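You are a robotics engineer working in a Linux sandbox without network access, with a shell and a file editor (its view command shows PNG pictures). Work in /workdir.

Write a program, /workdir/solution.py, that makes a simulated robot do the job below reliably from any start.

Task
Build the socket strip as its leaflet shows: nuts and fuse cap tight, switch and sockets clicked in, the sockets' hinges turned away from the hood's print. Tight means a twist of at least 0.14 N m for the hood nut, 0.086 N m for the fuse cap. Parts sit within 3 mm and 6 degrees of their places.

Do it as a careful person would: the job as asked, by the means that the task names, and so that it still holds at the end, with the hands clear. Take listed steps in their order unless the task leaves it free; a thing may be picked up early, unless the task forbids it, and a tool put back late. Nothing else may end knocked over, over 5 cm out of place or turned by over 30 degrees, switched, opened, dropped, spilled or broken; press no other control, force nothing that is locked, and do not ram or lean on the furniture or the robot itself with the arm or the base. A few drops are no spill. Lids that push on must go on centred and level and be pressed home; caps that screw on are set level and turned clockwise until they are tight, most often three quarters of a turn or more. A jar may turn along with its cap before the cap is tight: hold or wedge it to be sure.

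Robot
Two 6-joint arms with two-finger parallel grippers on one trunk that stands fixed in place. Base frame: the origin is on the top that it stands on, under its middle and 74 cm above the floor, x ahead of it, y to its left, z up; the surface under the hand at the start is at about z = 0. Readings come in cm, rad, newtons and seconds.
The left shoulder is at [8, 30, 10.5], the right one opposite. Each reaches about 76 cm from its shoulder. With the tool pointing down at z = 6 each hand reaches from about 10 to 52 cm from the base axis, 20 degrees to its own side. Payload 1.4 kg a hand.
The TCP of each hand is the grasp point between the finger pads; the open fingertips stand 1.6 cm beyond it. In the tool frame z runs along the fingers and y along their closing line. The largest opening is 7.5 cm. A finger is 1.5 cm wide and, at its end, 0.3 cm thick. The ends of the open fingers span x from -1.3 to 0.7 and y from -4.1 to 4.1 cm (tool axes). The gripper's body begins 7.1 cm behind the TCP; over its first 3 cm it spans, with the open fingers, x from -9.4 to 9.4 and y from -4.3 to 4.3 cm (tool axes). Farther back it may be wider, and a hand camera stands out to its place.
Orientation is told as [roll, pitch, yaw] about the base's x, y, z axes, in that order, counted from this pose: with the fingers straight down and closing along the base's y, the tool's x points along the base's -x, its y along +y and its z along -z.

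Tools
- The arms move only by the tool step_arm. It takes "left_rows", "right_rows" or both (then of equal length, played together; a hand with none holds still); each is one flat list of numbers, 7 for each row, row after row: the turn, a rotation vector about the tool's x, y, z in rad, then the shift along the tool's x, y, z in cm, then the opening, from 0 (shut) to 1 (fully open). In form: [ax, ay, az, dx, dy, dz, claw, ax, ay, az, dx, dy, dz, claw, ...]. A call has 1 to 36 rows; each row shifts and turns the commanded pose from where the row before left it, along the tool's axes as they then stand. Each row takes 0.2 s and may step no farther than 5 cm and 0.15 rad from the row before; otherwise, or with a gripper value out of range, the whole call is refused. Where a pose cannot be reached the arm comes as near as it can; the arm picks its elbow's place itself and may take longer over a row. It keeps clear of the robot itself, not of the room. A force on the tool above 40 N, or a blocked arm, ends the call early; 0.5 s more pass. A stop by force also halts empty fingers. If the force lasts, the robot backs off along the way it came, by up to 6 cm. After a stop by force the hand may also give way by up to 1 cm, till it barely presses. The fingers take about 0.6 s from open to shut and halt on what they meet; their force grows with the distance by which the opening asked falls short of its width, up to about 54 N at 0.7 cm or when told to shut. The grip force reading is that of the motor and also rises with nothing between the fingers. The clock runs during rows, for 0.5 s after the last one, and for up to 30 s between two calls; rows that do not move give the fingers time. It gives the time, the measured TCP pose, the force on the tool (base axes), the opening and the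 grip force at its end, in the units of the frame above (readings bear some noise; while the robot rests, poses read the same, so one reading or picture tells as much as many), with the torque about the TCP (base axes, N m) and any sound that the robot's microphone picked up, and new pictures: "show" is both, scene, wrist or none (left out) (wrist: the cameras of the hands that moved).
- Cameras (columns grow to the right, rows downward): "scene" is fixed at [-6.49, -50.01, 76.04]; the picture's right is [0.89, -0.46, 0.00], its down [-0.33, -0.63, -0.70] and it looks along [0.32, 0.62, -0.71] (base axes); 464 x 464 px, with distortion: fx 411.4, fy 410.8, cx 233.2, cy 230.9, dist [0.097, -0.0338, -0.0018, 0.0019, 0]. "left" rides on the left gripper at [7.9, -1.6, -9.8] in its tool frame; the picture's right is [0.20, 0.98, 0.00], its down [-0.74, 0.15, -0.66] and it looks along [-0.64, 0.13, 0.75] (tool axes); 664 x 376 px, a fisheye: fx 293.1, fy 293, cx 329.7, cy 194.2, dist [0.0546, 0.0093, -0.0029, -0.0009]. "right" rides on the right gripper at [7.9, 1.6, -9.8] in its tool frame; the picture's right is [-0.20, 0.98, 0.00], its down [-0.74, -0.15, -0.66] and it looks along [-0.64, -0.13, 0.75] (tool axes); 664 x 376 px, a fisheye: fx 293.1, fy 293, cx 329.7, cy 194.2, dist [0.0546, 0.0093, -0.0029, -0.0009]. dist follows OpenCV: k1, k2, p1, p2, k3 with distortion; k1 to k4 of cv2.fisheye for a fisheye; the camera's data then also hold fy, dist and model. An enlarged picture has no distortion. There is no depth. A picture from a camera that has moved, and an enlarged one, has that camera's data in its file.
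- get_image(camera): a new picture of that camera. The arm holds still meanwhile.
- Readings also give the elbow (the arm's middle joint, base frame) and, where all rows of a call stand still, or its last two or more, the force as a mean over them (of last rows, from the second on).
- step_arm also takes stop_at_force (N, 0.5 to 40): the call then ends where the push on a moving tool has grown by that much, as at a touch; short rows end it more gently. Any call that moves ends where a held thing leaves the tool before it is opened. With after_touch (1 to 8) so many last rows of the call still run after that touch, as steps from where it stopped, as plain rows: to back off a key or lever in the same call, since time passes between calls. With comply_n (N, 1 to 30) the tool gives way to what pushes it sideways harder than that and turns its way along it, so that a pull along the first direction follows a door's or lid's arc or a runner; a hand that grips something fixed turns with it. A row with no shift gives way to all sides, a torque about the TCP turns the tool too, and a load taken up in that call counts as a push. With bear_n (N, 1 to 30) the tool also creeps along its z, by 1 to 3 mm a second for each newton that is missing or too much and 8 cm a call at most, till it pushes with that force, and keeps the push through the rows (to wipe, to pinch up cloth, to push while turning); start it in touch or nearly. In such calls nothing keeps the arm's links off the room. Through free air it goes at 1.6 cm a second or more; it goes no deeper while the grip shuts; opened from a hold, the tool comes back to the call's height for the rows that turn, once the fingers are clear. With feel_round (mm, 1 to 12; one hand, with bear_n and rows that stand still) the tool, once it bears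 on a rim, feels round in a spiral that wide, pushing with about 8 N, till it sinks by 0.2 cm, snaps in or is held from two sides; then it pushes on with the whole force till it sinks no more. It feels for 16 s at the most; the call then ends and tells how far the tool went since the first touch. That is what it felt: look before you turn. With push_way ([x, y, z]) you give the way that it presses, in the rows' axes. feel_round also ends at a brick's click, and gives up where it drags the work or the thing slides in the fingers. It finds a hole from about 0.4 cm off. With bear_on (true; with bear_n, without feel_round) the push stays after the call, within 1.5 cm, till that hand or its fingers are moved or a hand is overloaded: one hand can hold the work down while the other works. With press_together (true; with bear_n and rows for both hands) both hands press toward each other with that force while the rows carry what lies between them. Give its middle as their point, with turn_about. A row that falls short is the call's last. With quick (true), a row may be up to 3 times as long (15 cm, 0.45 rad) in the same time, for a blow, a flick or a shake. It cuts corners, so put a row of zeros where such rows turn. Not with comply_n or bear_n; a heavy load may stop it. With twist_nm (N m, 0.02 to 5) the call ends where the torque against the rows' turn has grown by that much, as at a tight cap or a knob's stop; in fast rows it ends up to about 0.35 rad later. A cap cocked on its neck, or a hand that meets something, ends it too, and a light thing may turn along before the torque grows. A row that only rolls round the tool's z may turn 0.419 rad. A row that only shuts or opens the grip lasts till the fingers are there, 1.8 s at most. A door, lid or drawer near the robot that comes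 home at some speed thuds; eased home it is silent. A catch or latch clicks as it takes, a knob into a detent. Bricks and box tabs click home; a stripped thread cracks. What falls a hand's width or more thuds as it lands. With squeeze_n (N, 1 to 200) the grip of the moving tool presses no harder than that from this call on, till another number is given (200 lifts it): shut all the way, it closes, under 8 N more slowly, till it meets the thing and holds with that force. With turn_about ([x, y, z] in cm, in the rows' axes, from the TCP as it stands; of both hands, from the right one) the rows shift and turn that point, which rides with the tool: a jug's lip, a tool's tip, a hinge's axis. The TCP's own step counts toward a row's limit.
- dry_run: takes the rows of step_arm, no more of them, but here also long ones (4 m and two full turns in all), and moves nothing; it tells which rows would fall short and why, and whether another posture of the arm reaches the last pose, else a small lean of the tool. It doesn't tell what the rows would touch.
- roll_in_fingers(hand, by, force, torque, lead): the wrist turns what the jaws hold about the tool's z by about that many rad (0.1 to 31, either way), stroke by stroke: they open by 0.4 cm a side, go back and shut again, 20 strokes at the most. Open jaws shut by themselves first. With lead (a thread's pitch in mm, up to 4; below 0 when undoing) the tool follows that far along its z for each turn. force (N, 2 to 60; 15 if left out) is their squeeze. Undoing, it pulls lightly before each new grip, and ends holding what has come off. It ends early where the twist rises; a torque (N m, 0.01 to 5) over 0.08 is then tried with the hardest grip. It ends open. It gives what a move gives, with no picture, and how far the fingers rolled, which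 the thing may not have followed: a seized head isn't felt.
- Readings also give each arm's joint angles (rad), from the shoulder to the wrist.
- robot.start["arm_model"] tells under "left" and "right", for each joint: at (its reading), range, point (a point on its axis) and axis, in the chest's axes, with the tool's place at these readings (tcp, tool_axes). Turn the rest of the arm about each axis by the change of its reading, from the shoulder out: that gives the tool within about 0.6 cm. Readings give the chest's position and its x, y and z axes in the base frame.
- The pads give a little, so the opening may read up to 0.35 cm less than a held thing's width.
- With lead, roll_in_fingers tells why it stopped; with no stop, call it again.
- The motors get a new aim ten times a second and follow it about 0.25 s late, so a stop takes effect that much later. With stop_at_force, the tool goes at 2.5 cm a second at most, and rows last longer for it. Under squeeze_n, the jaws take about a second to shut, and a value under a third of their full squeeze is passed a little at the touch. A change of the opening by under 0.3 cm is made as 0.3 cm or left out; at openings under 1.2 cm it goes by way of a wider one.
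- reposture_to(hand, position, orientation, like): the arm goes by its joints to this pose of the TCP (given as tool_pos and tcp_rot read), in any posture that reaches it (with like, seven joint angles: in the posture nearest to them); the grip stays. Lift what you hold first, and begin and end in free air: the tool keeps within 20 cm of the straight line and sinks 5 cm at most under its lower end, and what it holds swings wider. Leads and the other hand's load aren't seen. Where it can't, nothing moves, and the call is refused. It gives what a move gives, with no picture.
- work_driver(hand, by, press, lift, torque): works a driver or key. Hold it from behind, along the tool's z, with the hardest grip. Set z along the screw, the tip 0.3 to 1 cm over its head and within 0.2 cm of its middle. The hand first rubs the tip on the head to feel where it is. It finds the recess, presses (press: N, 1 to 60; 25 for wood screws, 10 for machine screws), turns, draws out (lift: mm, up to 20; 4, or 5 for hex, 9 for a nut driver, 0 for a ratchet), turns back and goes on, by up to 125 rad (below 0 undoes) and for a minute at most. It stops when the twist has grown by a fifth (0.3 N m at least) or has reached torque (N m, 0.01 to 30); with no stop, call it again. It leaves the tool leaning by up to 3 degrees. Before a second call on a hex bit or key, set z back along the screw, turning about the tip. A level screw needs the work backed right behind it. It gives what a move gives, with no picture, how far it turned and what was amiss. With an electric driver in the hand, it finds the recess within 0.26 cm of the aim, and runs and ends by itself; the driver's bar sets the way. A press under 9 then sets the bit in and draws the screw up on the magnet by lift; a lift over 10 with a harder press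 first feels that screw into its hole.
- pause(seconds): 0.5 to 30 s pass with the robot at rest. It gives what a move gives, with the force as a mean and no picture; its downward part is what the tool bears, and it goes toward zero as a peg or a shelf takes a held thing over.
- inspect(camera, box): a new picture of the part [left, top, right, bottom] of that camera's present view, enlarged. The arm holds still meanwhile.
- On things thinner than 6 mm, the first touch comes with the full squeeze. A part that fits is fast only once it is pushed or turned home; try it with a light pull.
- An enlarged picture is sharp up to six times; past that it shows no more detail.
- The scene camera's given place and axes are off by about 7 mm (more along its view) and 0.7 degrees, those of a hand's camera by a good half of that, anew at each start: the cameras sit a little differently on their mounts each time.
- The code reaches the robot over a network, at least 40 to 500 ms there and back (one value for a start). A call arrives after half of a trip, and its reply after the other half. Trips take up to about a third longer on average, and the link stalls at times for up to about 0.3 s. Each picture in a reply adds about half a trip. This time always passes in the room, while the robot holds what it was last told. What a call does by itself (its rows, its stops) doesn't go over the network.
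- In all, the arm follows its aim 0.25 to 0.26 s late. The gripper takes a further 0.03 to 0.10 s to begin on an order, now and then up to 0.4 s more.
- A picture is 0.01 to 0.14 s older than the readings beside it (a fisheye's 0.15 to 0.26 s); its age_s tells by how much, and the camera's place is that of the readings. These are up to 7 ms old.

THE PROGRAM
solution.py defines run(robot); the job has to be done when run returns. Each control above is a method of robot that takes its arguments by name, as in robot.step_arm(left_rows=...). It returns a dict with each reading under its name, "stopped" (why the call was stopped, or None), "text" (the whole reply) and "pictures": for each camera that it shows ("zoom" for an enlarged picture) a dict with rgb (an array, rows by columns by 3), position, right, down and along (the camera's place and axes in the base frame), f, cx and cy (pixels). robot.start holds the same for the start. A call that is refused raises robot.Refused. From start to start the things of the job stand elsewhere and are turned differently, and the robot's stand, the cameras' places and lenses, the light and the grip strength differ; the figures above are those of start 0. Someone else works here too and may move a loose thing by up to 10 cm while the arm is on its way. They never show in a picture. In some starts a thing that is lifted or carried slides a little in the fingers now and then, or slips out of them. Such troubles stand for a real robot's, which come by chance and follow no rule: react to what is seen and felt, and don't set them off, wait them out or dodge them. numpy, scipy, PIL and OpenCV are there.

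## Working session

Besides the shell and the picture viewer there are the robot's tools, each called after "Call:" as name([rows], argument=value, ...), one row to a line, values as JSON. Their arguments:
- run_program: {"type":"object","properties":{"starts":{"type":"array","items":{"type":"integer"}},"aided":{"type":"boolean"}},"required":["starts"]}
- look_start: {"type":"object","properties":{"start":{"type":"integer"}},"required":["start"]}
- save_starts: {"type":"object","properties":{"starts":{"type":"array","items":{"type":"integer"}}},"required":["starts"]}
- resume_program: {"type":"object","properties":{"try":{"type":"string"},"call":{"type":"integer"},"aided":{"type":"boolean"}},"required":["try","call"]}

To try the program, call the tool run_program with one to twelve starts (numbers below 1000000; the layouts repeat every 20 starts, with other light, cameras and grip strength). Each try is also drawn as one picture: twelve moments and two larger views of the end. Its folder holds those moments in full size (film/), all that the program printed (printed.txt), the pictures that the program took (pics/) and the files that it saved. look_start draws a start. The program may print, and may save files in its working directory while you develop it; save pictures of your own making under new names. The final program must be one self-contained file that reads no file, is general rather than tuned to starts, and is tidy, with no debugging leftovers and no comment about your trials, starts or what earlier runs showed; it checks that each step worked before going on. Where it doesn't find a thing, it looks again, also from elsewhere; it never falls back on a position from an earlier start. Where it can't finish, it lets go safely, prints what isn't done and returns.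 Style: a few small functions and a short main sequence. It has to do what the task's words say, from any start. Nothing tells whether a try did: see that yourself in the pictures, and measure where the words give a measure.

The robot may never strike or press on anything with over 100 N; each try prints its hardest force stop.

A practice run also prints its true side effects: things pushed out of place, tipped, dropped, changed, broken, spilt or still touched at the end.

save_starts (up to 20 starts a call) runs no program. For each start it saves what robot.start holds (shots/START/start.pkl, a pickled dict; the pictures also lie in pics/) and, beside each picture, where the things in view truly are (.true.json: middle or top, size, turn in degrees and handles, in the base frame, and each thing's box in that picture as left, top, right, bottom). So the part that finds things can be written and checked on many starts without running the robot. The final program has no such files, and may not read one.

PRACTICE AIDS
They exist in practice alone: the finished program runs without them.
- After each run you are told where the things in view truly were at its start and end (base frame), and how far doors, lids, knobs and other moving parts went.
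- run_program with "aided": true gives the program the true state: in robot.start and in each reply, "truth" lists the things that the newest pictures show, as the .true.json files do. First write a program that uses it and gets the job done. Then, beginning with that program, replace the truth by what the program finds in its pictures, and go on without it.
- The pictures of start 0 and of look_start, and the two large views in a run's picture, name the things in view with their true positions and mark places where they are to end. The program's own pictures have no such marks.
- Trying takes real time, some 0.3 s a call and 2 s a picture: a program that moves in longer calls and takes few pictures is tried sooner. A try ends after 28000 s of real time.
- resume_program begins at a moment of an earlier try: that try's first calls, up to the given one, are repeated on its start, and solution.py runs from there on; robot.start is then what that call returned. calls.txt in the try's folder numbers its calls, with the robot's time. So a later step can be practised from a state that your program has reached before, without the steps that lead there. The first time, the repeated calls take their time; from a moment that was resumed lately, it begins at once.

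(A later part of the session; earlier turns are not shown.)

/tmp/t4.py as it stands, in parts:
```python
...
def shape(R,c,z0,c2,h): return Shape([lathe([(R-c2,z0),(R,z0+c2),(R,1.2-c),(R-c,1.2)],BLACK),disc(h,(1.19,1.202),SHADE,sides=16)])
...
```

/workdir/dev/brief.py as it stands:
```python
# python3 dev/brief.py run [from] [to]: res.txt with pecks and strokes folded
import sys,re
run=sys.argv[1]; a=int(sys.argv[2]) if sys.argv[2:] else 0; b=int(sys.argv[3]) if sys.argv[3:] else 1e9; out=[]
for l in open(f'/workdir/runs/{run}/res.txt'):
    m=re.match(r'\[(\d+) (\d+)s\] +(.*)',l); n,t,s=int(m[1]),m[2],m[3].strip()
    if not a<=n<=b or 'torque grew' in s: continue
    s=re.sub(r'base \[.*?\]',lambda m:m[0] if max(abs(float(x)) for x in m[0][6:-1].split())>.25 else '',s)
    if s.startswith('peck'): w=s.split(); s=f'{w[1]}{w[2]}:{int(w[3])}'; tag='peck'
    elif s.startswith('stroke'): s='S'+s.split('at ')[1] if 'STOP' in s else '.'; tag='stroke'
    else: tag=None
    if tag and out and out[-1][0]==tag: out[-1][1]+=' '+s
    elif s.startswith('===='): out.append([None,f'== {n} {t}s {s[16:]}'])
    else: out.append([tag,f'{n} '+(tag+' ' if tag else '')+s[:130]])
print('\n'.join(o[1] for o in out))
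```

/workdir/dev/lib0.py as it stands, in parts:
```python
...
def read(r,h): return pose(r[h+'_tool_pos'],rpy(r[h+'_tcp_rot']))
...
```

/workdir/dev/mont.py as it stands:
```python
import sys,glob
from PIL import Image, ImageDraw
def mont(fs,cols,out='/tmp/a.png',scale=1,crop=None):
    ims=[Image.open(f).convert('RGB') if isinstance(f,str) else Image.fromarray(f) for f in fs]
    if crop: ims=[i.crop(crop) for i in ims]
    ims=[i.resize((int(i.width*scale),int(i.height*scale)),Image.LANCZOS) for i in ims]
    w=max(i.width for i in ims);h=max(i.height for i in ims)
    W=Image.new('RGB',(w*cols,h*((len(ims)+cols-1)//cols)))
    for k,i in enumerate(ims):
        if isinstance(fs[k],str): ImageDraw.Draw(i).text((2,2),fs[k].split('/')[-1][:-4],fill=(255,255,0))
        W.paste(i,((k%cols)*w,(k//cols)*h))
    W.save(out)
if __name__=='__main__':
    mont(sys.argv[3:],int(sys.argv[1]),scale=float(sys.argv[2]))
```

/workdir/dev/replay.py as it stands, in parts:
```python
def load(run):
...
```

Call:
run_program(starts=[260,263,266,268,270,274], aided=true)

```text
start 260: the program ran to its end; ended at 259 s after 164 calls; force stops 0; side effects: none; picture: runs/045_start260/film.png
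truly, at the start (base frame, cm): strip base middle [31.3, 8.7, 2.9], turned -88.0 degrees; brown bus bar middle [21.2, 31.3, 0.7], turned 8.0 degrees; green bus bar middle [26.9, 41.9, 0.7], turned 155.0 degrees; blue bus bar middle [12.4, -0.3, 0.7], turned -77.0 degrees; terminal block middle [38.3, 40.4, 0.8], turned 26.0 degrees; strip gland middle [19.3, -2.5, 1.2], turned -101.0 degrees; strip hood middle [40.9, 8.1, 1.9], turned -93.0 degrees; cartridge fuse middle [34.1, 32.5, 2.0], turned -70.0 degrees; hood nut middle [15.8, -17.5, 0.6], turned 98.0 degrees; hood nut middle [18.2, 16.7, 0.6], turned -29.0 degrees; snap-in socket middle [21.5, -16.2, 1.8], turned 88.0 degrees; snap-in socket middle [31.3, -14.9, 1.8], turned 122.0 degrees; snap-in socket middle [39.4, -18.5, 1.8], turned -104.0 degrees; rocker switch middle [40.7, 29.2, 1.4], turned -117.0 degrees; fuse cap middle [19.3, -8.6, 0.8], turned -79.0 degrees; rail nut middle [40.3, -30.5, 0.9], turned -90.0 degrees
truly, at the end (base frame, cm): strip base middle [31.0, 8.7, 2.9], turned -87.0 degrees; brown bus bar middle [22.3, 31.1, 0.7], turned -81.0 degrees; green bus bar middle [26.7, 41.9, 0.7], turned 155.0 degrees; blue bus bar middle [19.1, 0.1, 0.7], turned -77.0 degrees; terminal block middle [36.9, 34.7, 0.8], turned 1.0 degrees; strip gland middle [20.9, 2.0, 1.2], turned -68.0 degrees; strip hood middle [44.2, 8.1, 1.9], turned -88.0 degrees; cartridge fuse middle [34.3, 27.3, 0.3], turned -163.0 degrees; hood nut middle [17.8, -15.8, 0.6], turned 102.0 degrees; snap-in socket middle [23.9, 6.3, 2.1], turned 128.0 degrees; snap-in socket middle [26.3, -10.9, 2.0], turned 162.0 degrees; snap-in socket middle [38.7, -14.6, 1.8], turned -101.0 degrees; rocker switch middle [39.2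, 26.0, 1.4], turned -111.0 degrees; fuse cap middle [24.5, -2.4, 0.8], turned -66.0 degrees; socket lid middle [25.0, 5.2, 2.7], turned to -0.0 degrees (shut 0.0, open 115.0); mounting rail middle [29.8, -37.0, 0.4], turned 0.0 degrees
truly, parts that move: socket lid turns from 0 (shut) to 115 (open) degrees: -0 at the start, -0 to -0 on the way, -0 at the end
socket tilt 0 v7 z11 -> [-1. -4.] TILT 67 [-1.1, 5.1]
socket tilt 0 v24 z10 -> [ 2. -5.] TILT 0 [0.0, 3.7]
gland tilt 0 v14 z10 -> [-1. -3.] TILT 0 [0.0, 2.4]
blue bar tilt 0 v18 z9 -> [-4. -1.] TILT 0 [0.0, 1.4]
nut tilt 0 v7 z9 -> [-1.  1.] TILT 0 [0.0, 1.2]
block tilt 0 v9 z10 -> [-1.  2.] TILT 0 [0.0, 1.5]
switch tilt 0 v14 z10 -> [1. 2.] TILT 0 [0.0, 2.7]
green bar tilt 0 v22 z9 -> [-3.  3.] TILT 0 [0.0, 1.4]
socket tilt 0 v7 z10 -> [-1. -2.] TILT 67 [-1.1, 5.1]
nut tilt 0 v22 z10 -> [-5. -4.] TILT 0 [0.0, 1.2]
brown bar tilt -20 v3 z9 -> [-0.  1.] TILT 0 [0.0, 1.4]
cap tilt 0 v20 z10 -> [-3. -3.] TILT 0 [0.0, 1.6]
fuse tilt 0 v12 z10 -> [ 1. -0.] TILT 90 [-0.1, 0.8]
hood tilt 0 v13 z10 -> [13. -1.] TILT 180 [0.0, 3.8]

start 263: the program ran to its end; ended at 305 s after 174 calls; force stops 0; side effects: none; picture: runs/045_start263/film.png
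truly, at the start (base frame, cm): strip base middle [33.1, 19.3, 2.9], turned -86.0 degrees; brown bus bar middle [18.1, 44.5, 0.7], turned -2.0 degrees; green bus bar middle [17.8, 38.0, 0.7], turned 174.0 degrees; blue bus bar middle [39.7, 39.6, 0.7], turned 174.0 degrees; terminal block middle [18.8, 31.9, 0.8], turned -34.0 degrees; strip gland middle [48.9, 45.3, 1.2], turned 42.0 degrees; strip hood middle [45.4, 18.4, 1.9], turned -78.0 degrees; cartridge fuse middle [31.7, 45.0, 2.0], turned -99.0 degrees; hood nut middle [16.0, 21.2, 0.6], turned 15.0 degrees; hood nut middle [33.1, -2.4, 0.6], turned 57.0 degrees; snap-in socket middle [18.3, 9.2, 1.8], turned -19.0 degrees; snap-in socket middle [23.8, -5.3, 1.8], turned -88.0 degrees; snap-in socket middle [50.8, -7.2, 1.8], turned -151.0 degrees; rocker switch middle [22.7, 19.9, 1.4], turned -73.0 degrees; fuse cap middle [10.0, -0.8, 0.8], turned -109.0 degrees; rail nut middle [40.3, -20.5, 0.9], turned -90.0 degrees
truly, at the end (base frame, cm): strip base middle [32.8, 19.4, 2.9], turned -87.0 degrees; brown bus bar middle [24.3, 42.1, 0.3], turned -22.0 degrees; green bus bar middle [23.3, 35.8, 1.2], turned 152.0 degrees; blue bus bar middle [39.6, 38.7, 0.7], turned 171.0 degrees; terminal block middle [19.1, 25.7, 0.9], turned 26.0 degrees; strip gland middle [50.9, 47.3, 1.2], turned 45.0 degrees; strip hood middle [37.7, 18.6, 2.4], turned -91.0 degrees; cartridge fuse middle [26.5, 39.1, 0.3], turned 107.0 degrees; hood nut middle [16.9, 21.3, 0.6], turned -94.0 degrees; hood nut middle [25.9, 4.1, 1.0], turned 99.0 degrees; snap-in socket middle [17.2, 7.6, 1.8], turned -52.0 degrees; snap-in socket middle [26.1, -2.7, 1.8], turned -88.0 degrees; snap-in socket middle [57.8, -3.1, 2.6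], turned 57.0 degrees; rocker switch middle [38.5, 23.1, 1.2], turned -171.0 degrees; fuse cap middle [15.0, -6.5, 0.8], turned -110.0 degrees; socket lid middle [17.0, 7.4, 3.5], turned to -0.0 degrees (shut 0.0, open 115.0)
truly, parts that move: socket lid turns from 0 (shut) to 115 (open) degrees: -0 at the start, -0 to -0 on the way, -0 at the end
blue bar tilt 0 v12 z9 -> [-0.  4.] TILT 0 [0.0, 1.4]
socket tilt 0 v2 z11 -> [0. 0.] TILT 0 [0.0, 3.7]
green bar tilt 0 v11 z10 -> [-2.  1.] TILT 4 [0.0, 2.4]
socket tilt 0 v17 z12 -> [12. -0.] TILT 156 [-0.5, 5.7]
socket tilt 0 v19 z11 -> [-2. -4.] TILT 0 [0.0, 3.7]
gland FAIL the left fingers missed their grip
brown bar tilt 0 v12 z10 -> [ 2. -0.] TILT 90 [0.0, 0.6]
cap tilt 0 v8 z9 -> [-2. -2.] TILT 0 [0.0, 1.6]
nut tilt 0 v3 z9 -> [-5. -1.] TILT 90 [0.0, 2.1]
switch tilt 0 v15 z10 -> [ 6. -3.] TILT 81 [-0.3, 2.6]
block tilt 0 v3 z10 -> [-2. -3.] TILT 90 [0.0, 1.8]
nut tilt 0 v4 z10 -> [-2. -4.] TILT 0 [0.0, 1.2]
fuse tilt 0 v4 z11 -> [-2.  3.] TILT 90 [-0.1, 0.7]
hood tilt 0 v17 z10 -> [ 5. -1.] TILT 10 [0.0, 4.8]

start 266: the program ran to its end; ended at 335 s after 177 calls; force stops 0; side effects: none; picture: runs/045_start266/film.png
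truly, at the start (base frame, cm): strip base middle [31.9, 11.2, 2.9], turned -87.0 degrees; brown bus bar middle [28.0, 37.7, 0.7], turned -1.0 degrees; green bus bar middle [39.0, 40.6, 0.7], turned 88.0 degrees; blue bus bar middle [29.3, 32.2, 0.7], turned 14.0 degrees; terminal block middle [15.5, 35.4, 0.8], turned -38.0 degrees; strip gland middle [21.9, 5.5, 1.2], turned -63.0 degrees; strip hood middle [44.0, 9.6, 1.9], turned -87.0 degrees; cartridge fuse middle [52.5, 27.8, 2.0], turned -108.0 degrees; hood nut middle [19.7, 11.4, 0.6], turned -116.0 degrees; hood nut middle [15.7, 7.1, 0.6], turned -82.0 degrees; snap-in socket middle [23.2, -12.1, 1.8], turned 94.0 degrees; snap-in socket middle [14.9, -15.2, 1.8], turned 106.0 degrees; snap-in socket middle [39.4, -12.9, 1.8], turned 83.0 degrees; rocker switch middle [21.2, 24.5, 1.4], turned -131.0 degrees; fuse cap middle [21.0, -3.8, 0.8], turned 26.0 degrees; rail nut middle [40.3, -30.5, 0.9], turned -90.0 degrees
truly, at the end (base frame, cm): strip base middle [31.9, 11.2, 2.9], turned -87.0 degrees; brown bus bar middle [35.8, 16.9, 1.0], turned -99.0 degrees; green bus bar middle [40.6, 33.0, 0.3], turned 76.0 degrees; blue bus bar middle [37.3, 25.9, 0.9], turned -82.0 degrees; terminal block middle [18.1, 33.7, 0.8], turned 61.0 degrees; strip gland middle [21.9, 6.3, 1.4], turned 88.0 degrees; strip hood middle [41.0, 11.3, 1.9], turned -97.0 degrees; cartridge fuse middle [46.1, 37.7, 0.3], turned 81.0 degrees; hood nut middle [26.9, 18.0, 0.6], turned -64.0 degrees; hood nut middle [17.5, 2.7, 0.6], turned -44.0 degrees; snap-in socket middle [24.2, -9.1, 1.8], turned 91.0 degrees; snap-in socket middle [16.3, -12.1, 1.8], turned 143.0 degrees; snap-in socket middle [29.2, -11.2, 2.0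], turned 103.0 degrees; rocker switch middle [19.9, 30.5, 1.4], turned 159.0 degrees; fuse cap middle [22.4, 0.0, 0.8], turned 9.0 degrees; mounting rail middle [29.8, -37.0, 0.4], turned 0.0 degrees
truly, parts that move: socket lid turns from 0 (shut) to 115 (open) degrees: -0 at the start, -0 to -0 on the way, -0 at the end
socket tilt 0 v8 z10 -> [-2. -2.] TILT 0 [0.0, 3.7]
cap tilt 0 v7 z10 -> [-1. -2.] TILT 0 [0.0, 1.6]
nut tilt 0 v4 z9 -> [-1.  1.] TILT 0 [0.0, 1.2]
brown bar tilt 0 v13 z9 -> [2. 5.] TILT 72 [0.0, 2.6]
block tilt -20 v4 z10 -> [-1. -0.] TILT 0 [0.0, 1.5]
nut tilt 0 v4 z10 -> [-0.  0.] TILT 0 [0.0, 1.2]
switch tilt 0 v11 z12 -> [-8. 10.] TILT 0 [0.0, 2.7]
socket tilt 0 v6 z11 -> [-1. -2.] TILT 67 [-1.1, 5.1]
green bar tilt 0 v7 z9 -> [ 1. -0.] TILT 90 [0.0, 0.6]
gland tilt 0 v9 z9 -> [-0. -2.] TILT 94 [-0.1, 2.9]
blue bar tilt 0 v11 z9 -> [2. 5.] TILT 93 [0.0, 1.7]
socket tilt 0 v5 z11 -> [-1. -1.] TILT 0 [0.0, 3.7]
fuse tilt 0 v6 z12 -> [3. 0.] TILT 90 [-0.1, 0.7]
hood tilt 0 v15 z10 -> [3. 2.] TILT 0 [0.0, 3.8]

start 268: the program ran to its end; ended at 345 s after 218 calls; force stops 0; side effects: none; picture: runs/045_start268/film.png
truly, at the start (base frame, cm): strip base middle [32.8, 29.9, 2.9], turned -90.0 degrees; brown bus bar middle [31.9, 55.6, 0.7], turned 8.0 degrees; green bus bar middle [28.8, 59.5, 0.7], turned 0.0 degrees; blue bus bar middle [23.1, 50.9, 0.7], turned -5.0 degrees; terminal block middle [13.6, 41.9, 0.8], turned 116.0 degrees; strip gland middle [15.5, 26.2, 1.2], turned 17.0 degrees; strip hood middle [47.6, 30.7, 1.9], turned -90.0 degrees; cartridge fuse middle [44.1, 53.2, 2.0], turned -88.0 degrees; hood nut middle [17.5, -0.6, 0.6], turned -118.0 degrees; hood nut middle [45.6, 4.2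, 0.6], turned 142.0 degrees; snap-in socket middle [12.7, 8.0, 1.8], turned -140.0 degrees; snap-in socket middle [37.7, 7.0, 1.8], turned -174.0 degrees; snap-in socket middle [21.9, 14.8, 1.8], turned 84.0 degrees; rocker switch middle [37.6, 63.5, 1.4], turned -108.0 degrees; fuse cap middle [17.7, 32.1, 0.8], turned 5.0 degrees; breaker box cover middle [45.2, -34.0, 3.8], turned -90.0 degrees
truly, at the end (base frame, cm): strip base middle [32.8, 29.9, 2.9], turned -90.0 degrees; brown bus bar middle [32.7, 54.2, 0.7], turned 1.0 degrees; green bus bar middle [28.7, 59.5, 0.7], turned 3.0 degrees; blue bus bar middle [25.2, 49.4, 0.7], turned -13.0 degrees; terminal block middle [16.5, 42.6, 0.8], turned -146.0 degrees; strip gland middle [18.3, 24.4, 1.4], turned -132.0 degrees; strip hood middle [43.7, 30.6, 1.9], turned -91.0 degrees; cartridge fuse middle [40.0, 47.1, 0.3], turned -50.0 degrees; hood nut middle [22.7, 2.1, 0.6], turned -107.0 degrees; hood nut middle [37.1, 11.9, 0.6], turned 54.0 degrees; snap-in socket middle [15.9, 8.6, 1.8], turned -135.0 degrees; snap-in socket middle [38.0, 5.8, 2.0], turned -163.0 degrees; snap-in socket middle [22.8, 13.4, 1.8], turned -26.0 degrees; rocker switch middle [22.2, 40.7, 1.2], turned -36.0 degrees; fuse cap middle [18.9, 33.3, 1.0], turned 105.0 degrees; socket lid middle [22.7, 13.2, 3.5], turned to -0.0 degrees (shut 0.0, open 115.0)
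truly, parts that move: socket lid turns from 0 (shut) to 115 (open) degrees: -0 at the start, -0 to -0 on the way, -0 at the end
green bar tilt 0 v18 z9 -> [-2.  2.] TILT 0 [0.0, 1.4]
nut tilt 0 v18 z8 -> [-2. -4.] TILT 0 [0.0, 1.2]
cap tilt -10 v4 z9 -> [-1. -3.] TILT 90 [-0.4, 2.3]
nut tilt 0 v4 z11 -> [ 2. -1.] TILT 0 [0.0, 1.2]
socket tilt 0 v9 z11 -> [ 2. -8.] TILT 67 [-1.1, 5.1]
socket tilt 0 v3 z11 -> [ 2. -1.] TILT 0 [0.0, 3.7]
switch tilt 10 v16 z14 -> [ -7. -12.] TILT 81 [-0.3, 2.6]
socket tilt 0 v20 z11 -> [-3. -3.] TILT 0 [0.0, 3.7]
brown bar tilt 0 v15 z9 -> [-1.  4.] TILT 0 [0.0, 1.4]
blue bar tilt 0 v12 z9 -> [-1.  1.] TILT 0 [0.0, 1.4]
block tilt -30 v4 z9 -> [ 0. -3.] TILT 0 [0.0, 1.5]
gland tilt -10 v4 z9 -> [-1. -3.] TILT 94 [-0.1, 2.9]
fuse tilt 0 v5 z11 -> [-0. -1.] TILT 90 [-0.1, 0.7]
hood tilt 0 v17 z11 -> [4. 0.] TILT 0 [0.0, 3.8]

start 270: the program ran to its end; ended at 327 s after 181 calls; force stops 0; side effects: none; picture: runs/045_start270/film.png
truly, at the start (base frame, cm): strip base middle [31.8, 11.5, 2.9], turned -90.0 degrees; brown bus bar middle [22.2, 35.4, 0.7], turned 2.0 degrees; green bus bar middle [26.5, 39.8, 0.7], turned 0.0 degrees; blue bus bar middle [31.5, 30.3, 0.7], turned -4.0 degrees; terminal block middle [15.9, 8.3, 0.8], turned 13.0 degrees; strip gland middle [46.2, 30.1, 1.2], turned 177.0 degrees; strip hood middle [46.5, 6.4, 1.9], turned -98.0 degrees; cartridge fuse middle [52.3, 28.5, 2.0], turned -102.0 degrees; hood nut middle [24.3, -21.0, 0.6], turned -102.0 degrees; hood nut middle [20.0, 12.9, 0.6], turned 169.0 degrees; snap-in socket middle [15.5, -11.8, 1.8], turned 33.0 degrees; snap-in socket middle [34.9, -18.0, 1.8], turned -109.0 degrees; snap-in socket middle [23.1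, 3.7, 1.8], turned 105.0 degrees; rocker switch middle [21.0, 23.7, 1.4], turned -112.0 degrees; fuse cap middle [24.6, 11.0, 0.8], turned 64.0 degrees; rail nut middle [40.3, -30.5, 0.9], turned -90.0 degrees
truly, at the end (base frame, cm): strip base middle [31.8, 11.5, 2.9], turned -90.0 degrees; brown bus bar middle [21.0, 30.8, 0.7], turned 15.0 degrees; green bus bar middle [29.0, 36.6, 0.7], turned -13.0 degrees; blue bus bar middle [31.9, 29.2, 0.7], turned -10.0 degrees; terminal block middle [14.3, 14.4, 0.8], turned 23.0 degrees; strip gland middle [41.6, 29.1, 1.2], turned 178.0 degrees; strip hood middle [39.2, 8.1, 1.9], turned -94.0 degrees; cartridge fuse middle [50.6, 25.2, 0.3], turned 83.0 degrees; hood nut middle [21.5, -12.4, 0.6], turned 173.0 degrees; hood nut middle [23.6, 0.5, 0.6], turned -107.0 degrees; snap-in socket middle [19.3, -7.1, 2.0], turned -124.0 degrees; snap-in socket middle [30.5, -12.5, 1.8], turned -71.0 degrees; snap-in socket middle [22.9, 6.9, 1.8], turned 68.0 degrees; rocker switch middle [23.3, 22.1, 1.4], turned -106.0 degrees; fuse cap middle [22.7, 13.7, 0.8], turned 24.0 degrees; socket lid middle [23.1, 6.8, 3.5], turned to -0.0 degrees (shut 0.0, open 115.0)
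truly, parts that move: socket lid turns from 0 (shut) to 115 (open) degrees: -0 at the start, -0 to -0 on the way, -0 at the end
gland tilt 0 v18 z10 -> [ 2. -0.] TILT 0 [0.0, 2.4]
nut tilt 0 v4 z9 -> [-1. -1.] TILT 0 [0.0, 1.2]
green bar tilt 0 v13 z9 -> [-2.  3.] TILT 0 [0.0, 1.4]
switch tilt 0 v16 z11 -> [-3.  1.] TILT 0 [0.0, 2.7]
blue bar tilt 0 v8 z9 -> [-1.  2.] TILT 0 [0.0, 1.4]
socket tilt 0 v4 z10 -> [-1.  1.] TILT 0 [0.0, 3.7]
socket tilt 0 v4 z11 -> [ 4. -2.] TILT 67 [-1.1, 5.1]
brown bar tilt -10 v11 z9 -> [1. 2.] TILT 0 [0.0, 1.4]
block tilt 0 v9 z10 -> [-7.  5.] TILT 180 [0.0, 1.5]
socket tilt 0 v6 z10 -> [ 1. -1.] TILT 0 [0.0, 3.7]
nut tilt 0 v2 z10 -> [-1. -3.] TILT 180 [0.0, 1.2]
cap tilt 0 v3 z9 -> [-0. -1.] TILT 0 [0.0, 1.6]
fuse tilt 0 v19 z12 -> [4. 1.] TILT 90 [-0.1, 0.7]
hood tilt 0 v20 z11 -> [ 3. -1.] TILT 0 [0.0, 3.8]

start 274: the program ran to its end; ended at 321 s after 188 calls; force stops 0; side effects: none; picture: runs/045_start274/film.png
truly, at the start (base frame, cm): strip base middle [32.6, 12.3, 2.9], turned -88.0 degrees; brown bus bar middle [20.3, 36.8, 0.7], turned 17.0 degrees; green bus bar middle [18.5, 7.3, 0.7], turned -104.0 degrees; blue bus bar middle [29.7, 31.1, 0.7], turned -5.0 degrees; terminal block middle [25.3, 14.7, 0.8], turned 161.0 degrees; strip gland middle [35.1, 36.7, 1.2], turned -4.0 degrees; strip hood middle [44.7, 11.4, 1.9], turned -86.0 degrees; cartridge fuse middle [42.3, 36.0, 2.0], turned -86.0 degrees; hood nut middle [12.7, 2.8, 0.6], turned -46.0 degrees; hood nut middle [52.5, 4.3, 0.6], turned -86.0 degrees; snap-in socket middle [24.8, -19.6, 1.8], turned 174.0 degrees; snap-in socket middle [29.3, -11.8, 1.8], turned -110.0 degrees; snap-in socket middle [43.5, -16.5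, 1.8], turned 129.0 degrees; rocker switch middle [13.1, 12.3, 1.4], turned -85.0 degrees; fuse cap middle [24.4, 25.6, 0.8], turned -55.0 degrees; rail nut middle [40.3, -30.5, 0.9], turned -90.0 degrees
truly, at the end (base frame, cm): strip base middle [32.6, 12.3, 2.9], turned -88.0 degrees; brown bus bar middle [19.4, 36.8, 0.7], turned -3.0 degrees; green bus bar middle [24.9, 6.8, 0.7], turned -95.0 degrees; blue bus bar middle [33.1, 26.2, 1.3], turned -58.0 degrees; terminal block middle [30.1, 18.1, 1.6], turned 113.0 degrees; strip gland middle [33.2, 34.6, 1.2], turned -45.0 degrees; strip hood middle [37.2, 11.7, 2.8], turned -89.0 degrees; cartridge fuse middle [32.2, 30.5, 0.3], turned 28.0 degrees; hood nut middle [9.5, 8.5, 0.6], turned -58.0 degrees; hood nut middle [50.7, 10.0, 1.0], turned -84.0 degrees; snap-in socket middle [17.1, -14.8, 1.8], turned 120.0 degrees; snap-in socket middle [21.9, -12.1, 2.8], turned 44.0 degrees; snap-in socket middle [41.4, -16.2, 1.8], turned -159.0 degrees; rocker switch middle [28.6, -0.3, 1.7], turned 22.0 degrees; fuse cap middle [30.7, 21.6, 1.3], turned 102.0 degrees; mounting rail middle [29.8, -37.0, 0.4], turned 0.0 degrees
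truly, parts that move: socket lid turns from 0 (shut) to 115 (open) degrees: -0 at the start, -0 to -0 on the way, -0 at the end
nut tilt 0 v10 z9 -> [-2. -1.] TILT 0 [0.0, 1.2]
socket tilt 0 v7 z11 -> [ 1. -2.] TILT 0 [0.0, 3.7]
nut tilt 20 v11 z8 -> [3. 1.] TILT 0 [3.8, 5.0]
blue bar tilt 0 v11 z10 -> [-1.  2.] TILT 8 [0.0, 2.6]
switch tilt 0 v17 z10 -> [  3. -15.] TILT 78 [-0.4, 3.7]
brown bar tilt -20 v1 z9 -> [-0. -0.] TILT 0 [0.0, 1.4]
socket tilt 0 v2 z12 -> [ 0. -0.] TILT 0 [0.0, 3.7]
gland tilt 0 v3 z9 -> [2. 2.] TILT 0 [0.0, 2.4]
cap tilt 0 v4 z9 -> [0. 1.] TILT 90 [-0.1, 2.6]
block tilt 0 v4 z10 -> [-1. -0.] TILT 3 [0.8, 2.5]
green bar tilt 0 v18 z9 -> [-4. -1.] TILT 0 [0.0, 1.4]
socket tilt 0 v17 z11 -> [ 0. -7.] TILT 144 [-0.5, 6.0]
fuse tilt 0 v4 z11 -> [-1.  3.] TILT 90 [0.0, 0.7]
hood tilt 0 v16 z9 -> [ 5. -1.] TILT 19 [0.0, 5.5]
```

```bash
cd /workdir; export OMP_NUM_THREADS=1; sed -n '/^\[64[4-9]\]/p;/^\[65[0-1]\]/p' runs/044_start259/trace.txt | cut -c1-200; python3 dev/brief.py 044_start259 657 700; echo; python3 dev/brief.py 044_start247 520 560;  python3 dev/brief.py 044_start247 628 665; cat dev/errs.py
```

```text
[644] step_arm {'left_rows': 7} t 1497.3 [25.44, 11.66, 5.93] F [1.5, -0.9, 32.1] w 0.0 heard: snap
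[645] step_arm {'left_rows': 3} t 1498.6 [25.68, 11.63, 6.55] F [-1.9, 1.2, 4.6] w 0.0 
[645] RES   press 37 snaps 1
[646] step_arm {'left_rows': 4} t 1500.1 [25.57, 11.77, 7.12] F [-0.1, 0.7, -0.6] w 0.0 
[646] RES ==== CHECKPOINT socket
[647] step_arm {'left_rows': 21} t 1505.1 [27.56, 35.09, 21.68] F [1.4, -0.5, 2.2] w 0.0 
[648] dry_run {'right_rows': 14} t None None F None w None every row is in reach
[649] step_arm {'right_rows': 15} t 1509.2 [45.1, -18.55, 7.43] F [1.2, 0.9, 1.2] w 5.8 
[650]   fit socket q=0.65 n=638 d=[ 0.15 -0.43 -0.15] [ 0.2 -0.1  0.2]
[650]   spot socket q=0.65 n=645 (45.0 -17.5 -0.1|147)
[650]   fit socket q=0.65 n=638 d=[ 0.15 -0.43 -0.15] [ 0.2 -0.1  0.2]
[650]   fit socket q=0.64 n=646 d=[ 0.15 -0.43 -0.15] [ 0.1 -0.   0.2]
[650] RES pick socket (44.9 -17.6 0.0|146) right cost 3.4 yaw 270 tilt 0 lean 0 to (26.0 7.2 3.1|-90)
[651] step_arm {'right_rows': 1} t 1511.9 [45.04, -18.24, 5.61] F [-0.2, -0.7, 4.4] w 5.8 
657 FAILURE the right fingers missed their grip
660 SEARCH strip
663 place strip (25.9 5.7 0.0|-89)
668 pick socket (45.6 -18.4 0.0|145) right cost 3.9 yaw 270 tilt 0 lean 0 to (25.9 7.1 3.1|-89)
671 FAILURE the right hand does not get to its grip
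673 SEARCH strip
676 place strip (26.0 5.5 0.0|-89)
680 pick socket (45.7 -18.3 0.0|145) right cost 2.6 yaw 270 tilt 20 lean 0 to (37.0 -2.5 0.0|120)
685 grip off (-1 -20 +4|+0.1 +0.3 -0.2) w 4.3
694 pick socket (36.8 -2.7 0.0|120) left cost 1.1 yaw 90 tilt 0 lean 0 to (25.9 6.9 3.1|-89)
700 grip off (-0 +3 +17|-0.3 +0.2 -0.0) w 4.3

521 press 37 snaps 1
== 522 1331s socket
526 pick socket (53.3 -18.0 0.0|68) right cost 1.1 yaw 270 tilt 10 lean 0 to (23.0 -5.6 0.0|150)
531 FAILURE the right fingers missed their grip
534 SEARCH strip
538 place strip (33.0 14.1 0.0|-90)
543 ELSEWHERE socket (53.3 -18.0 0.0|68) -> (54.5 -17.1 0.0|95)
546 pick socket (54.8 -16.9 0.0|95) right cost 1.3 yaw 270 tilt 10 lean 0 to (23.0 -5.9 0.0|150)
550 grip off (-2 -6 +22|-0.6 +0.5 +0.1) w 4.29
560 pick socket (23.3 -6.5 0.0|150) left cost 1.2 yaw 90 tilt 0 lean 0 to (33.0 15.5 3.1|-90)
628 press 37 snaps 3
== 629 1611s socket
634 pick socket (1.2 -11.5 0.0|-111) left cost 2.0 yaw 270 tilt 10 lean 0 to (17.0 -3.5 0.0|-60)
638 FAILURE the left fingers missed their grip
640 SEARCH strip
656 place strip (32.8 14.7 0.0|-89)
661 pick socket (1.1 -11.5 0.0|-111) left cost 2.0 yaw 270 tilt 10 lean 0 to (17.0 -3.3 0.0|-60)
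# python3 dev/errs.py run first last: fits of things on the table against the truth
exec(open('/workdir/dev/refit.py').read())
def errors(run,a=0,b=1e9):
    seen={}
    for r in unpickle(f'/workdir/runs/{run}/fits.pkl'):
        if not a<=r['n']<=b or not r['truth']: continue
        nm={'strip':'base','holder':'fuse'}.get(r['name'],r['name'])
        T=[part_frame(t) for t in r['truth'] if KIND.get(t['name'])==nm and (t['centre'][2]<2.1 and nm!='socket' or nm=='base' or nm=='socket' and t['centre'][2]<2)]
        if not T or r['name']=='fuse' or r['prior'][2,3]>.2: continue
        T=flat(min(T,key=lambda F:norm((F-r['frame'])[:2,3])))
        if r['n'] not in seen or r['q']>seen[r['n']][0]['q']: seen[r['n']]=(r,T)
    return list(seen.values())
if __name__=='__main__':
    for r,T in errors(sys.argv[1],int(sys.argv[2]),int(sys.argv[3])):
        t=r['tool']; c=apply(inv(r['frame']),t[:3,3])*[1,0,0] if r['name'] in('base','strip') else np.zeros(3); c=np.clip(c,-15,15)
        print(r['n'],r['hand'][0],r['name'],'q%.2f'%r['q'],'err',(apply(r['frame'],c)-apply(T,c)).round(2),'lean',np.degrees(r['frame'][:2,2]).round(1),'tool',t[:3,3].round(0),'yaw %.0f'%heading(t@DOWN),'z',t[:2,2].round(2),r['why'][:22])
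```

```bash
cd /workdir; export OMP_NUM_THREADS=1; python3 dev/errs.py 044_start259 646 700; python3 dev/errs.py 044_start247 520 550;  python3 dev/errs.py 044_start247 628 670; sed -n '/^\[66[89]\]/p;/^\[67[01]\]/p' runs/044_start259/trace.txt | cut -c1-200; sed -n '/^\[52[5-9]\]/p;/^\[53[01]\]/p;/^\[63[3-8]\]/p' runs/044_start247/trace.txt | cut -c1-200
```

```text
650 r socket q0.65 err [-0.02  0.35 -0.15] lean [0.2 0.1] tool [ 45. -18.   7.] yaw 56 z [0.02 0.  ] reach_for/confirm
667 r socket q0.63 err [-0.22 -0.   -0.34] lean [0.6 0.5] tool [ 45. -18.   7.] yaw 56 z [0.02 0.01] reach_for/confirm
668 r socket q0.63 err [-0.19  0.04 -0.11] lean [0.4 0.3] tool [ 45. -18.   7.] yaw 56 z [0.02 0.01] reach_for/confirm
680 r socket q0.56 err [-0.18  0.15 -0.37] lean [0.8 0.4] tool [ 45. -19.   6.] yaw 54 z [0.2  0.27] reach_for/confirm
694 l socket q0.58 err [-0.21 -0.22  0.14] lean [-0.4 -0.2] tool [37. -3.  7.] yaw -149 z [ 0.   -0.02] reach_for/confirm
526 r socket q0.60 err [ 0.28 -0.07 -0.05] lean [-0.1  1.1] tool [ 53. -18.   6.] yaw -22 z [ 0.16 -0.06] reach_for/confirm
542 r socket q0.50 err [ 0.23 -0.   -0.02] lean [-0.2  1.1] tool [ 53. -18.   6.] yaw -22 z [ 0.15 -0.06] measure/<genexpr>
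543 r socket q0.52 err [ 0.24  0.01 -0.01] lean [-0.1  1. ] tool [ 53. -18.   6.] yaw -22 z [ 0.15 -0.06] reach_for/confirm
546 r socket q0.59 err [0.56 0.28 0.11] lean [0.  0.6] tool [ 54. -17.   6.] yaw 4 z [0.16 0.  ] reach_for/confirm
634 l socket q0.58 err [-0.46 -0.16  0.89] lean [0.6 1.1] tool [  2. -12.   6.] yaw 160 z [-0.16  0.06] reach_for/confirm
661 l socket q0.59 err [-0.53  0.02  0.53] lean [0.6 0.4] tool [  1. -12.   6.] yaw 160 z [-0.16  0.06] reach_for/confirm
[668]   fit socket q=0.63 n=642 d=[-0.01 -0.04 -0.11] [ 0.5 -0.1 -0. ]
[668]   spot socket q=0.63 n=689 (45.6 -18.4 -0.1|145)
[668]   fit socket q=0.63 n=642 d=[-0.01 -0.04 -0.11] [ 0.5 -0.1 -0. ]
[668]   fit socket q=0.63 n=643 d=[-0.01 -0.06 -0.12] [ 0.2 -0.   0. ]
[668] RES pick socket (45.6 -18.4 0.0|145) right cost 3.9 yaw 270 tilt 0 lean 0 to (25.9 7.1 3.1|-89)
[669] step_arm {'right_rows': 1} t 1550.5 [45.84, -18.63, 5.95] F [-6.3, -0.9, 1.4] w 5.85 
[670] step_arm {'right_rows': 9} t 1553.0 [45.85, -18.61, 5.91] F [-4.0, 0.3, 2.3] w 5.85 
[671] step_arm {'right_rows': 9} t 1555.5 [45.9, -18.61, 5.85] F [-1.5, 0.8, 6.3] w 5.83 
[671] RES FAILURE the right hand does not get to its grip
[525] step_arm {'right_rows': 16} t 1343.3 [52.74, -17.5, 7.18] F [7.1, 1.4, 1.5] w 5.74 
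[526]   fit socket q=0.60 n=650 d=[ 0.26 -0.25 -0.05] [-0.5  1.  -0.2]
[526]   spot socket q=0.60 n=647 (53.4 -18.0 -0.0|68)
[526]   fit socket q=0.60 n=650 d=[ 0.26 -0.25 -0.05] [-0.5  1.  -0.2]
[526]   fit socket q=0.59 n=647 d=[ 0.28 -0.22 -0.03] [-0.2  0.5 -0. ]
[526] RES pick socket (53.3 -18.0 0.0|68) right cost 1.1 yaw 270 tilt 10 lean 0 to (23.0 -5.6 0.0|150)
[527] step_arm {'right_rows': 1} t 1345.9 [53.23, -17.17, 6.29] F [-3.5, -1.6, 0.7] w 5.74 
[528] step_arm {'right_rows': 9} t 1348.5 [53.01, -17.24, 5.26] F [-8.6, -2.3, -3.8] w 5.74 
[529] step_arm {'right_rows': 9} t 1351.0 [53.3, -17.12, 5.92] F [-4.5, -1.8, -2.4] w 5.74 
[530] step_arm {'right_rows': 1, 'squeeze_n': 45} t 1353.2 [53.39, -17.1, 6.27] F [-8.4, -2.1, -1.8] w 0.0 
[531] step_arm {'right_rows': 1} t 1354.7 [53.46, -17.01, 6.14] F [4.8, 1.3, 3.1] w 5.37 
[531] RES FAILURE the right fingers missed their grip
[633] step_arm {'left_rows': 30} t 1625.3 [1.97, -11.35, 6.64] F [0.2, -1.4, 1.0] w 5.74 
[634]   fit socket q=0.58 n=691 d=[0.06 0.19 0.89] [-0.2 -1.2 -0.5]
[634]   spot socket q=0.58 n=691 (1.3 -11.8 0.9|-111)
[634]   fit socket q=0.58 n=691 d=[0.06 0.19 0.89] [-0.2 -1.2 -0.5]
[634]   fit socket q=0.56 n=695 d=[0.04 0.2  0.9 ] [-0.1 -0.7 -0.6]
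[634] RES pick socket (1.2 -11.5 0.0|-111) left cost 2.0 yaw 270 tilt 10 lean 0 to (17.0 -3.5 0.0|-60)
[635] step_arm {'left_rows': 1} t 1628.2 [1.7, -11.3, 5.38] F [-1.2, -7.1, 0.3] w 5.74 
[636] step_arm {'left_rows': 9} t 1630.7 [1.71, -11.44, 5.27] F [-0.1, -3.0, 0.3] w 5.74 
[637] step_arm {'left_rows': 1, 'squeeze_n': 45} t 1632.0 [1.67, -11.44, 5.27] F [-0.4, -4.6, 0.5] w 4.88 
[638] step_arm {'left_rows': 1} t 1633.5 [1.73, -11.43, 5.26] F [-1.0, -0.2, 0.0] w 5.88 
[638] RES FAILURE the left fingers missed their grip
```

```bash
cd /workdir; export OMP_NUM_THREADS=1; python3 - <<'E'
exec(open('/workdir/dev/prod.py').read())
ims=[cv2.imread(f'/workdir/runs/044_start{r}/fit{n:04d}.jpg')[...,::-1] for r,n in((259,650),(259,668),(247,526),(247,634))]
mont(ims,2,scale=1.0)
E
```

```text
(no output)
```

View /tmp/a.png

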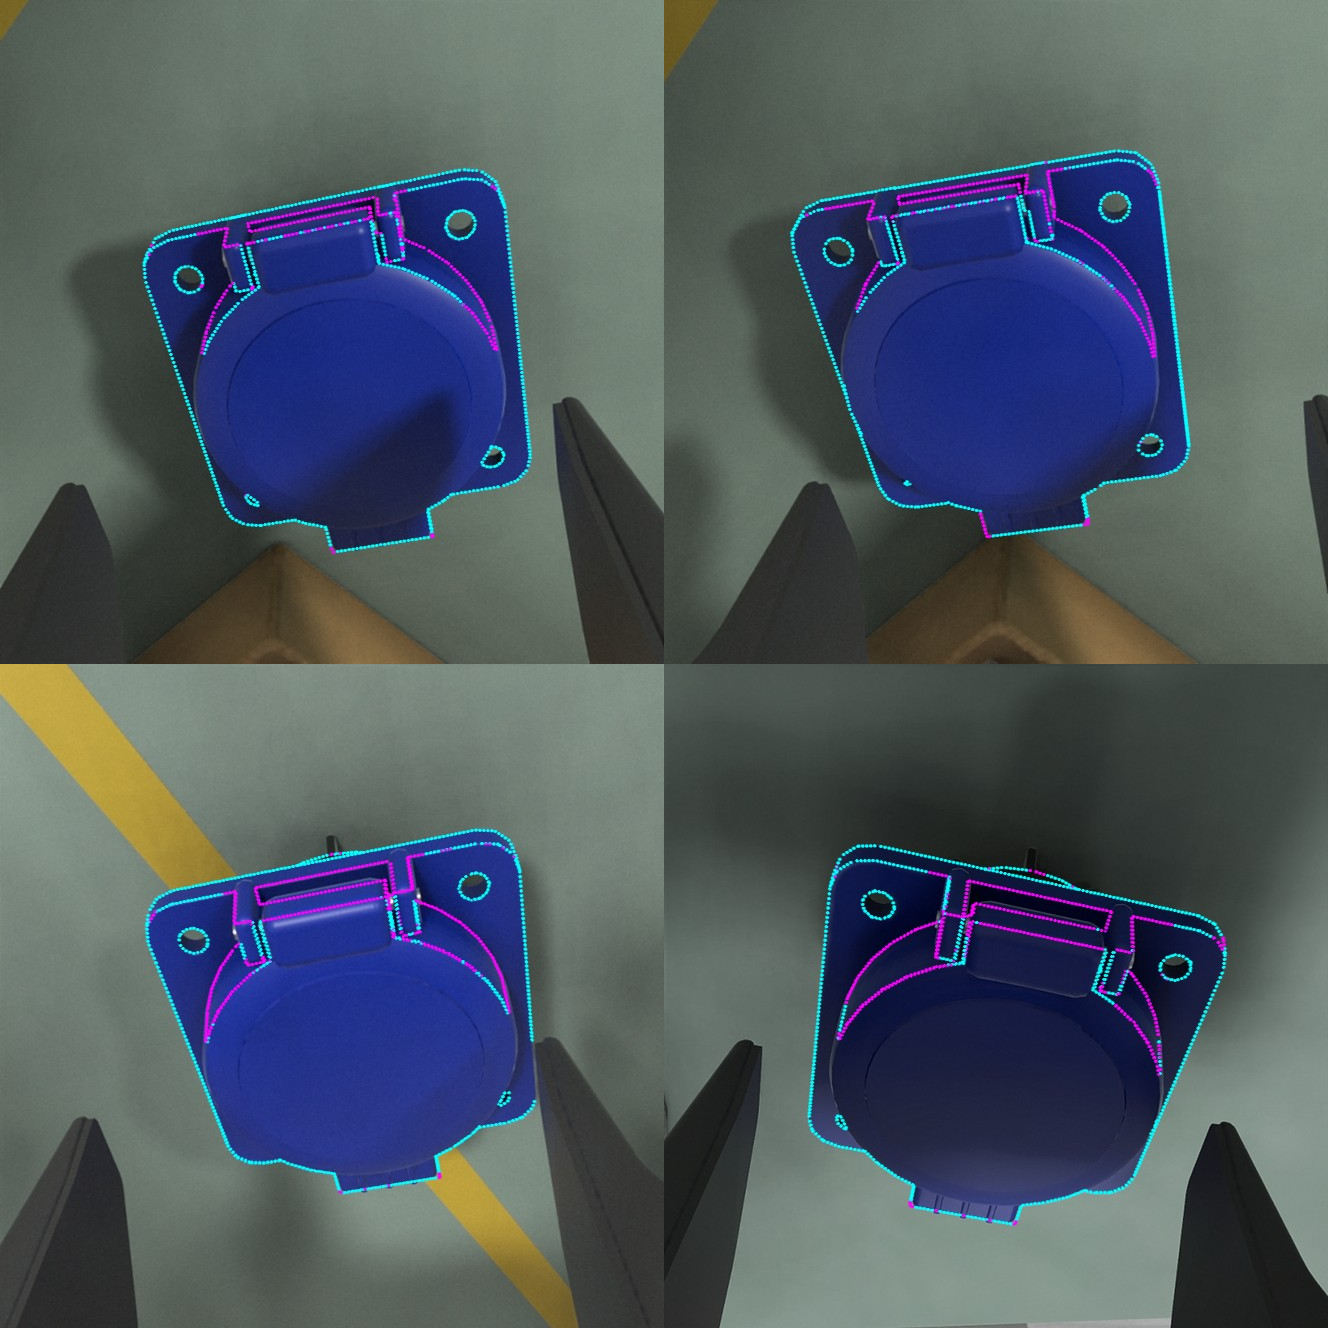

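```bash
cd /workdir; export OMP_NUM_THREADS=1; python3 - <<'E'
exec(open('/workdir/dev/prod.py').read())
ims=[cv2.imread(f'/workdir/shots/{s}/pics/000_{c}.png')[...,::-1] for s,c in((19,'scene'),(7,'scene'),(4,'scene'),(19,'right'),(7,'right'),(4,'right'))]
ims=[cv2.copyMakeBorder(i,0,max(0,464-i.shape[0]),0,max(0,664-i.shape[1]),0) for i in ims]
mont(ims,3,scale=1.0)
for s in range(20):
    T=[]
    for c in('scene','left','right'):
        for t in json.load(open(f'/workdir/shots/{s}/pics/000_{c}.true.json'))['things']:
            if not any(k in t['name'] for k in('strip','bus bar','socket','hood nut','switch','fuse','terminal')) and (t['name'],t.get('centre')) not in T: T.append((t['name'],t.get('centre')))
    print(s,[t for t in T if t[1] and t[1][1]>-45][:7])
E
```

```text
0 [('rail nut', [40.3, -30.5, 0.9])]
1 [('rail nut', [40.3, -30.5, 0.9])]
2 [('rail nut', [40.3, -30.5, 0.9])]
3 [('rail nut', [40.3, -20.5, 0.9]), ('cover nut', [46.3, -23.5, 0.7])]
4 [('rail nut', [40.3, -20.5, 0.9])]
5 [('rail nut', [40.3, -30.5, 0.9])]
6 [('rail nut', [40.3, -30.5, 0.9])]
7 [('rail nut', [40.3, -30.5, 0.9])]
8 [('breaker box cover', [45.2, -34.0, 3.8])]
9 [('breaker box cover', [45.2, -34.0, 3.8])]
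10 [('rail nut', [40.3, -30.5, 0.9])]
11 [('rail nut', [40.3, -30.5, 0.9])]
12 [('breaker box cover', [45.2, -34.0, 3.8])]
13 [('breaker box cover', [45.2, -34.0, 3.8])]
14 [('rail nut', [40.3, -30.5, 0.9])]
15 [('rail nut', [40.3, -20.5, 0.9])]
16 [('rail nut', [40.3, -30.5, 0.9])]
17 [('rail nut', [40.3, -20.5, 0.9]), ('cover nut', [46.3, -23.5, 0.7])]
18 [('rail nut', [40.3, -30.5, 0.9])]
19 [('rail nut', [35.3, -29.5, 0.9])]
```

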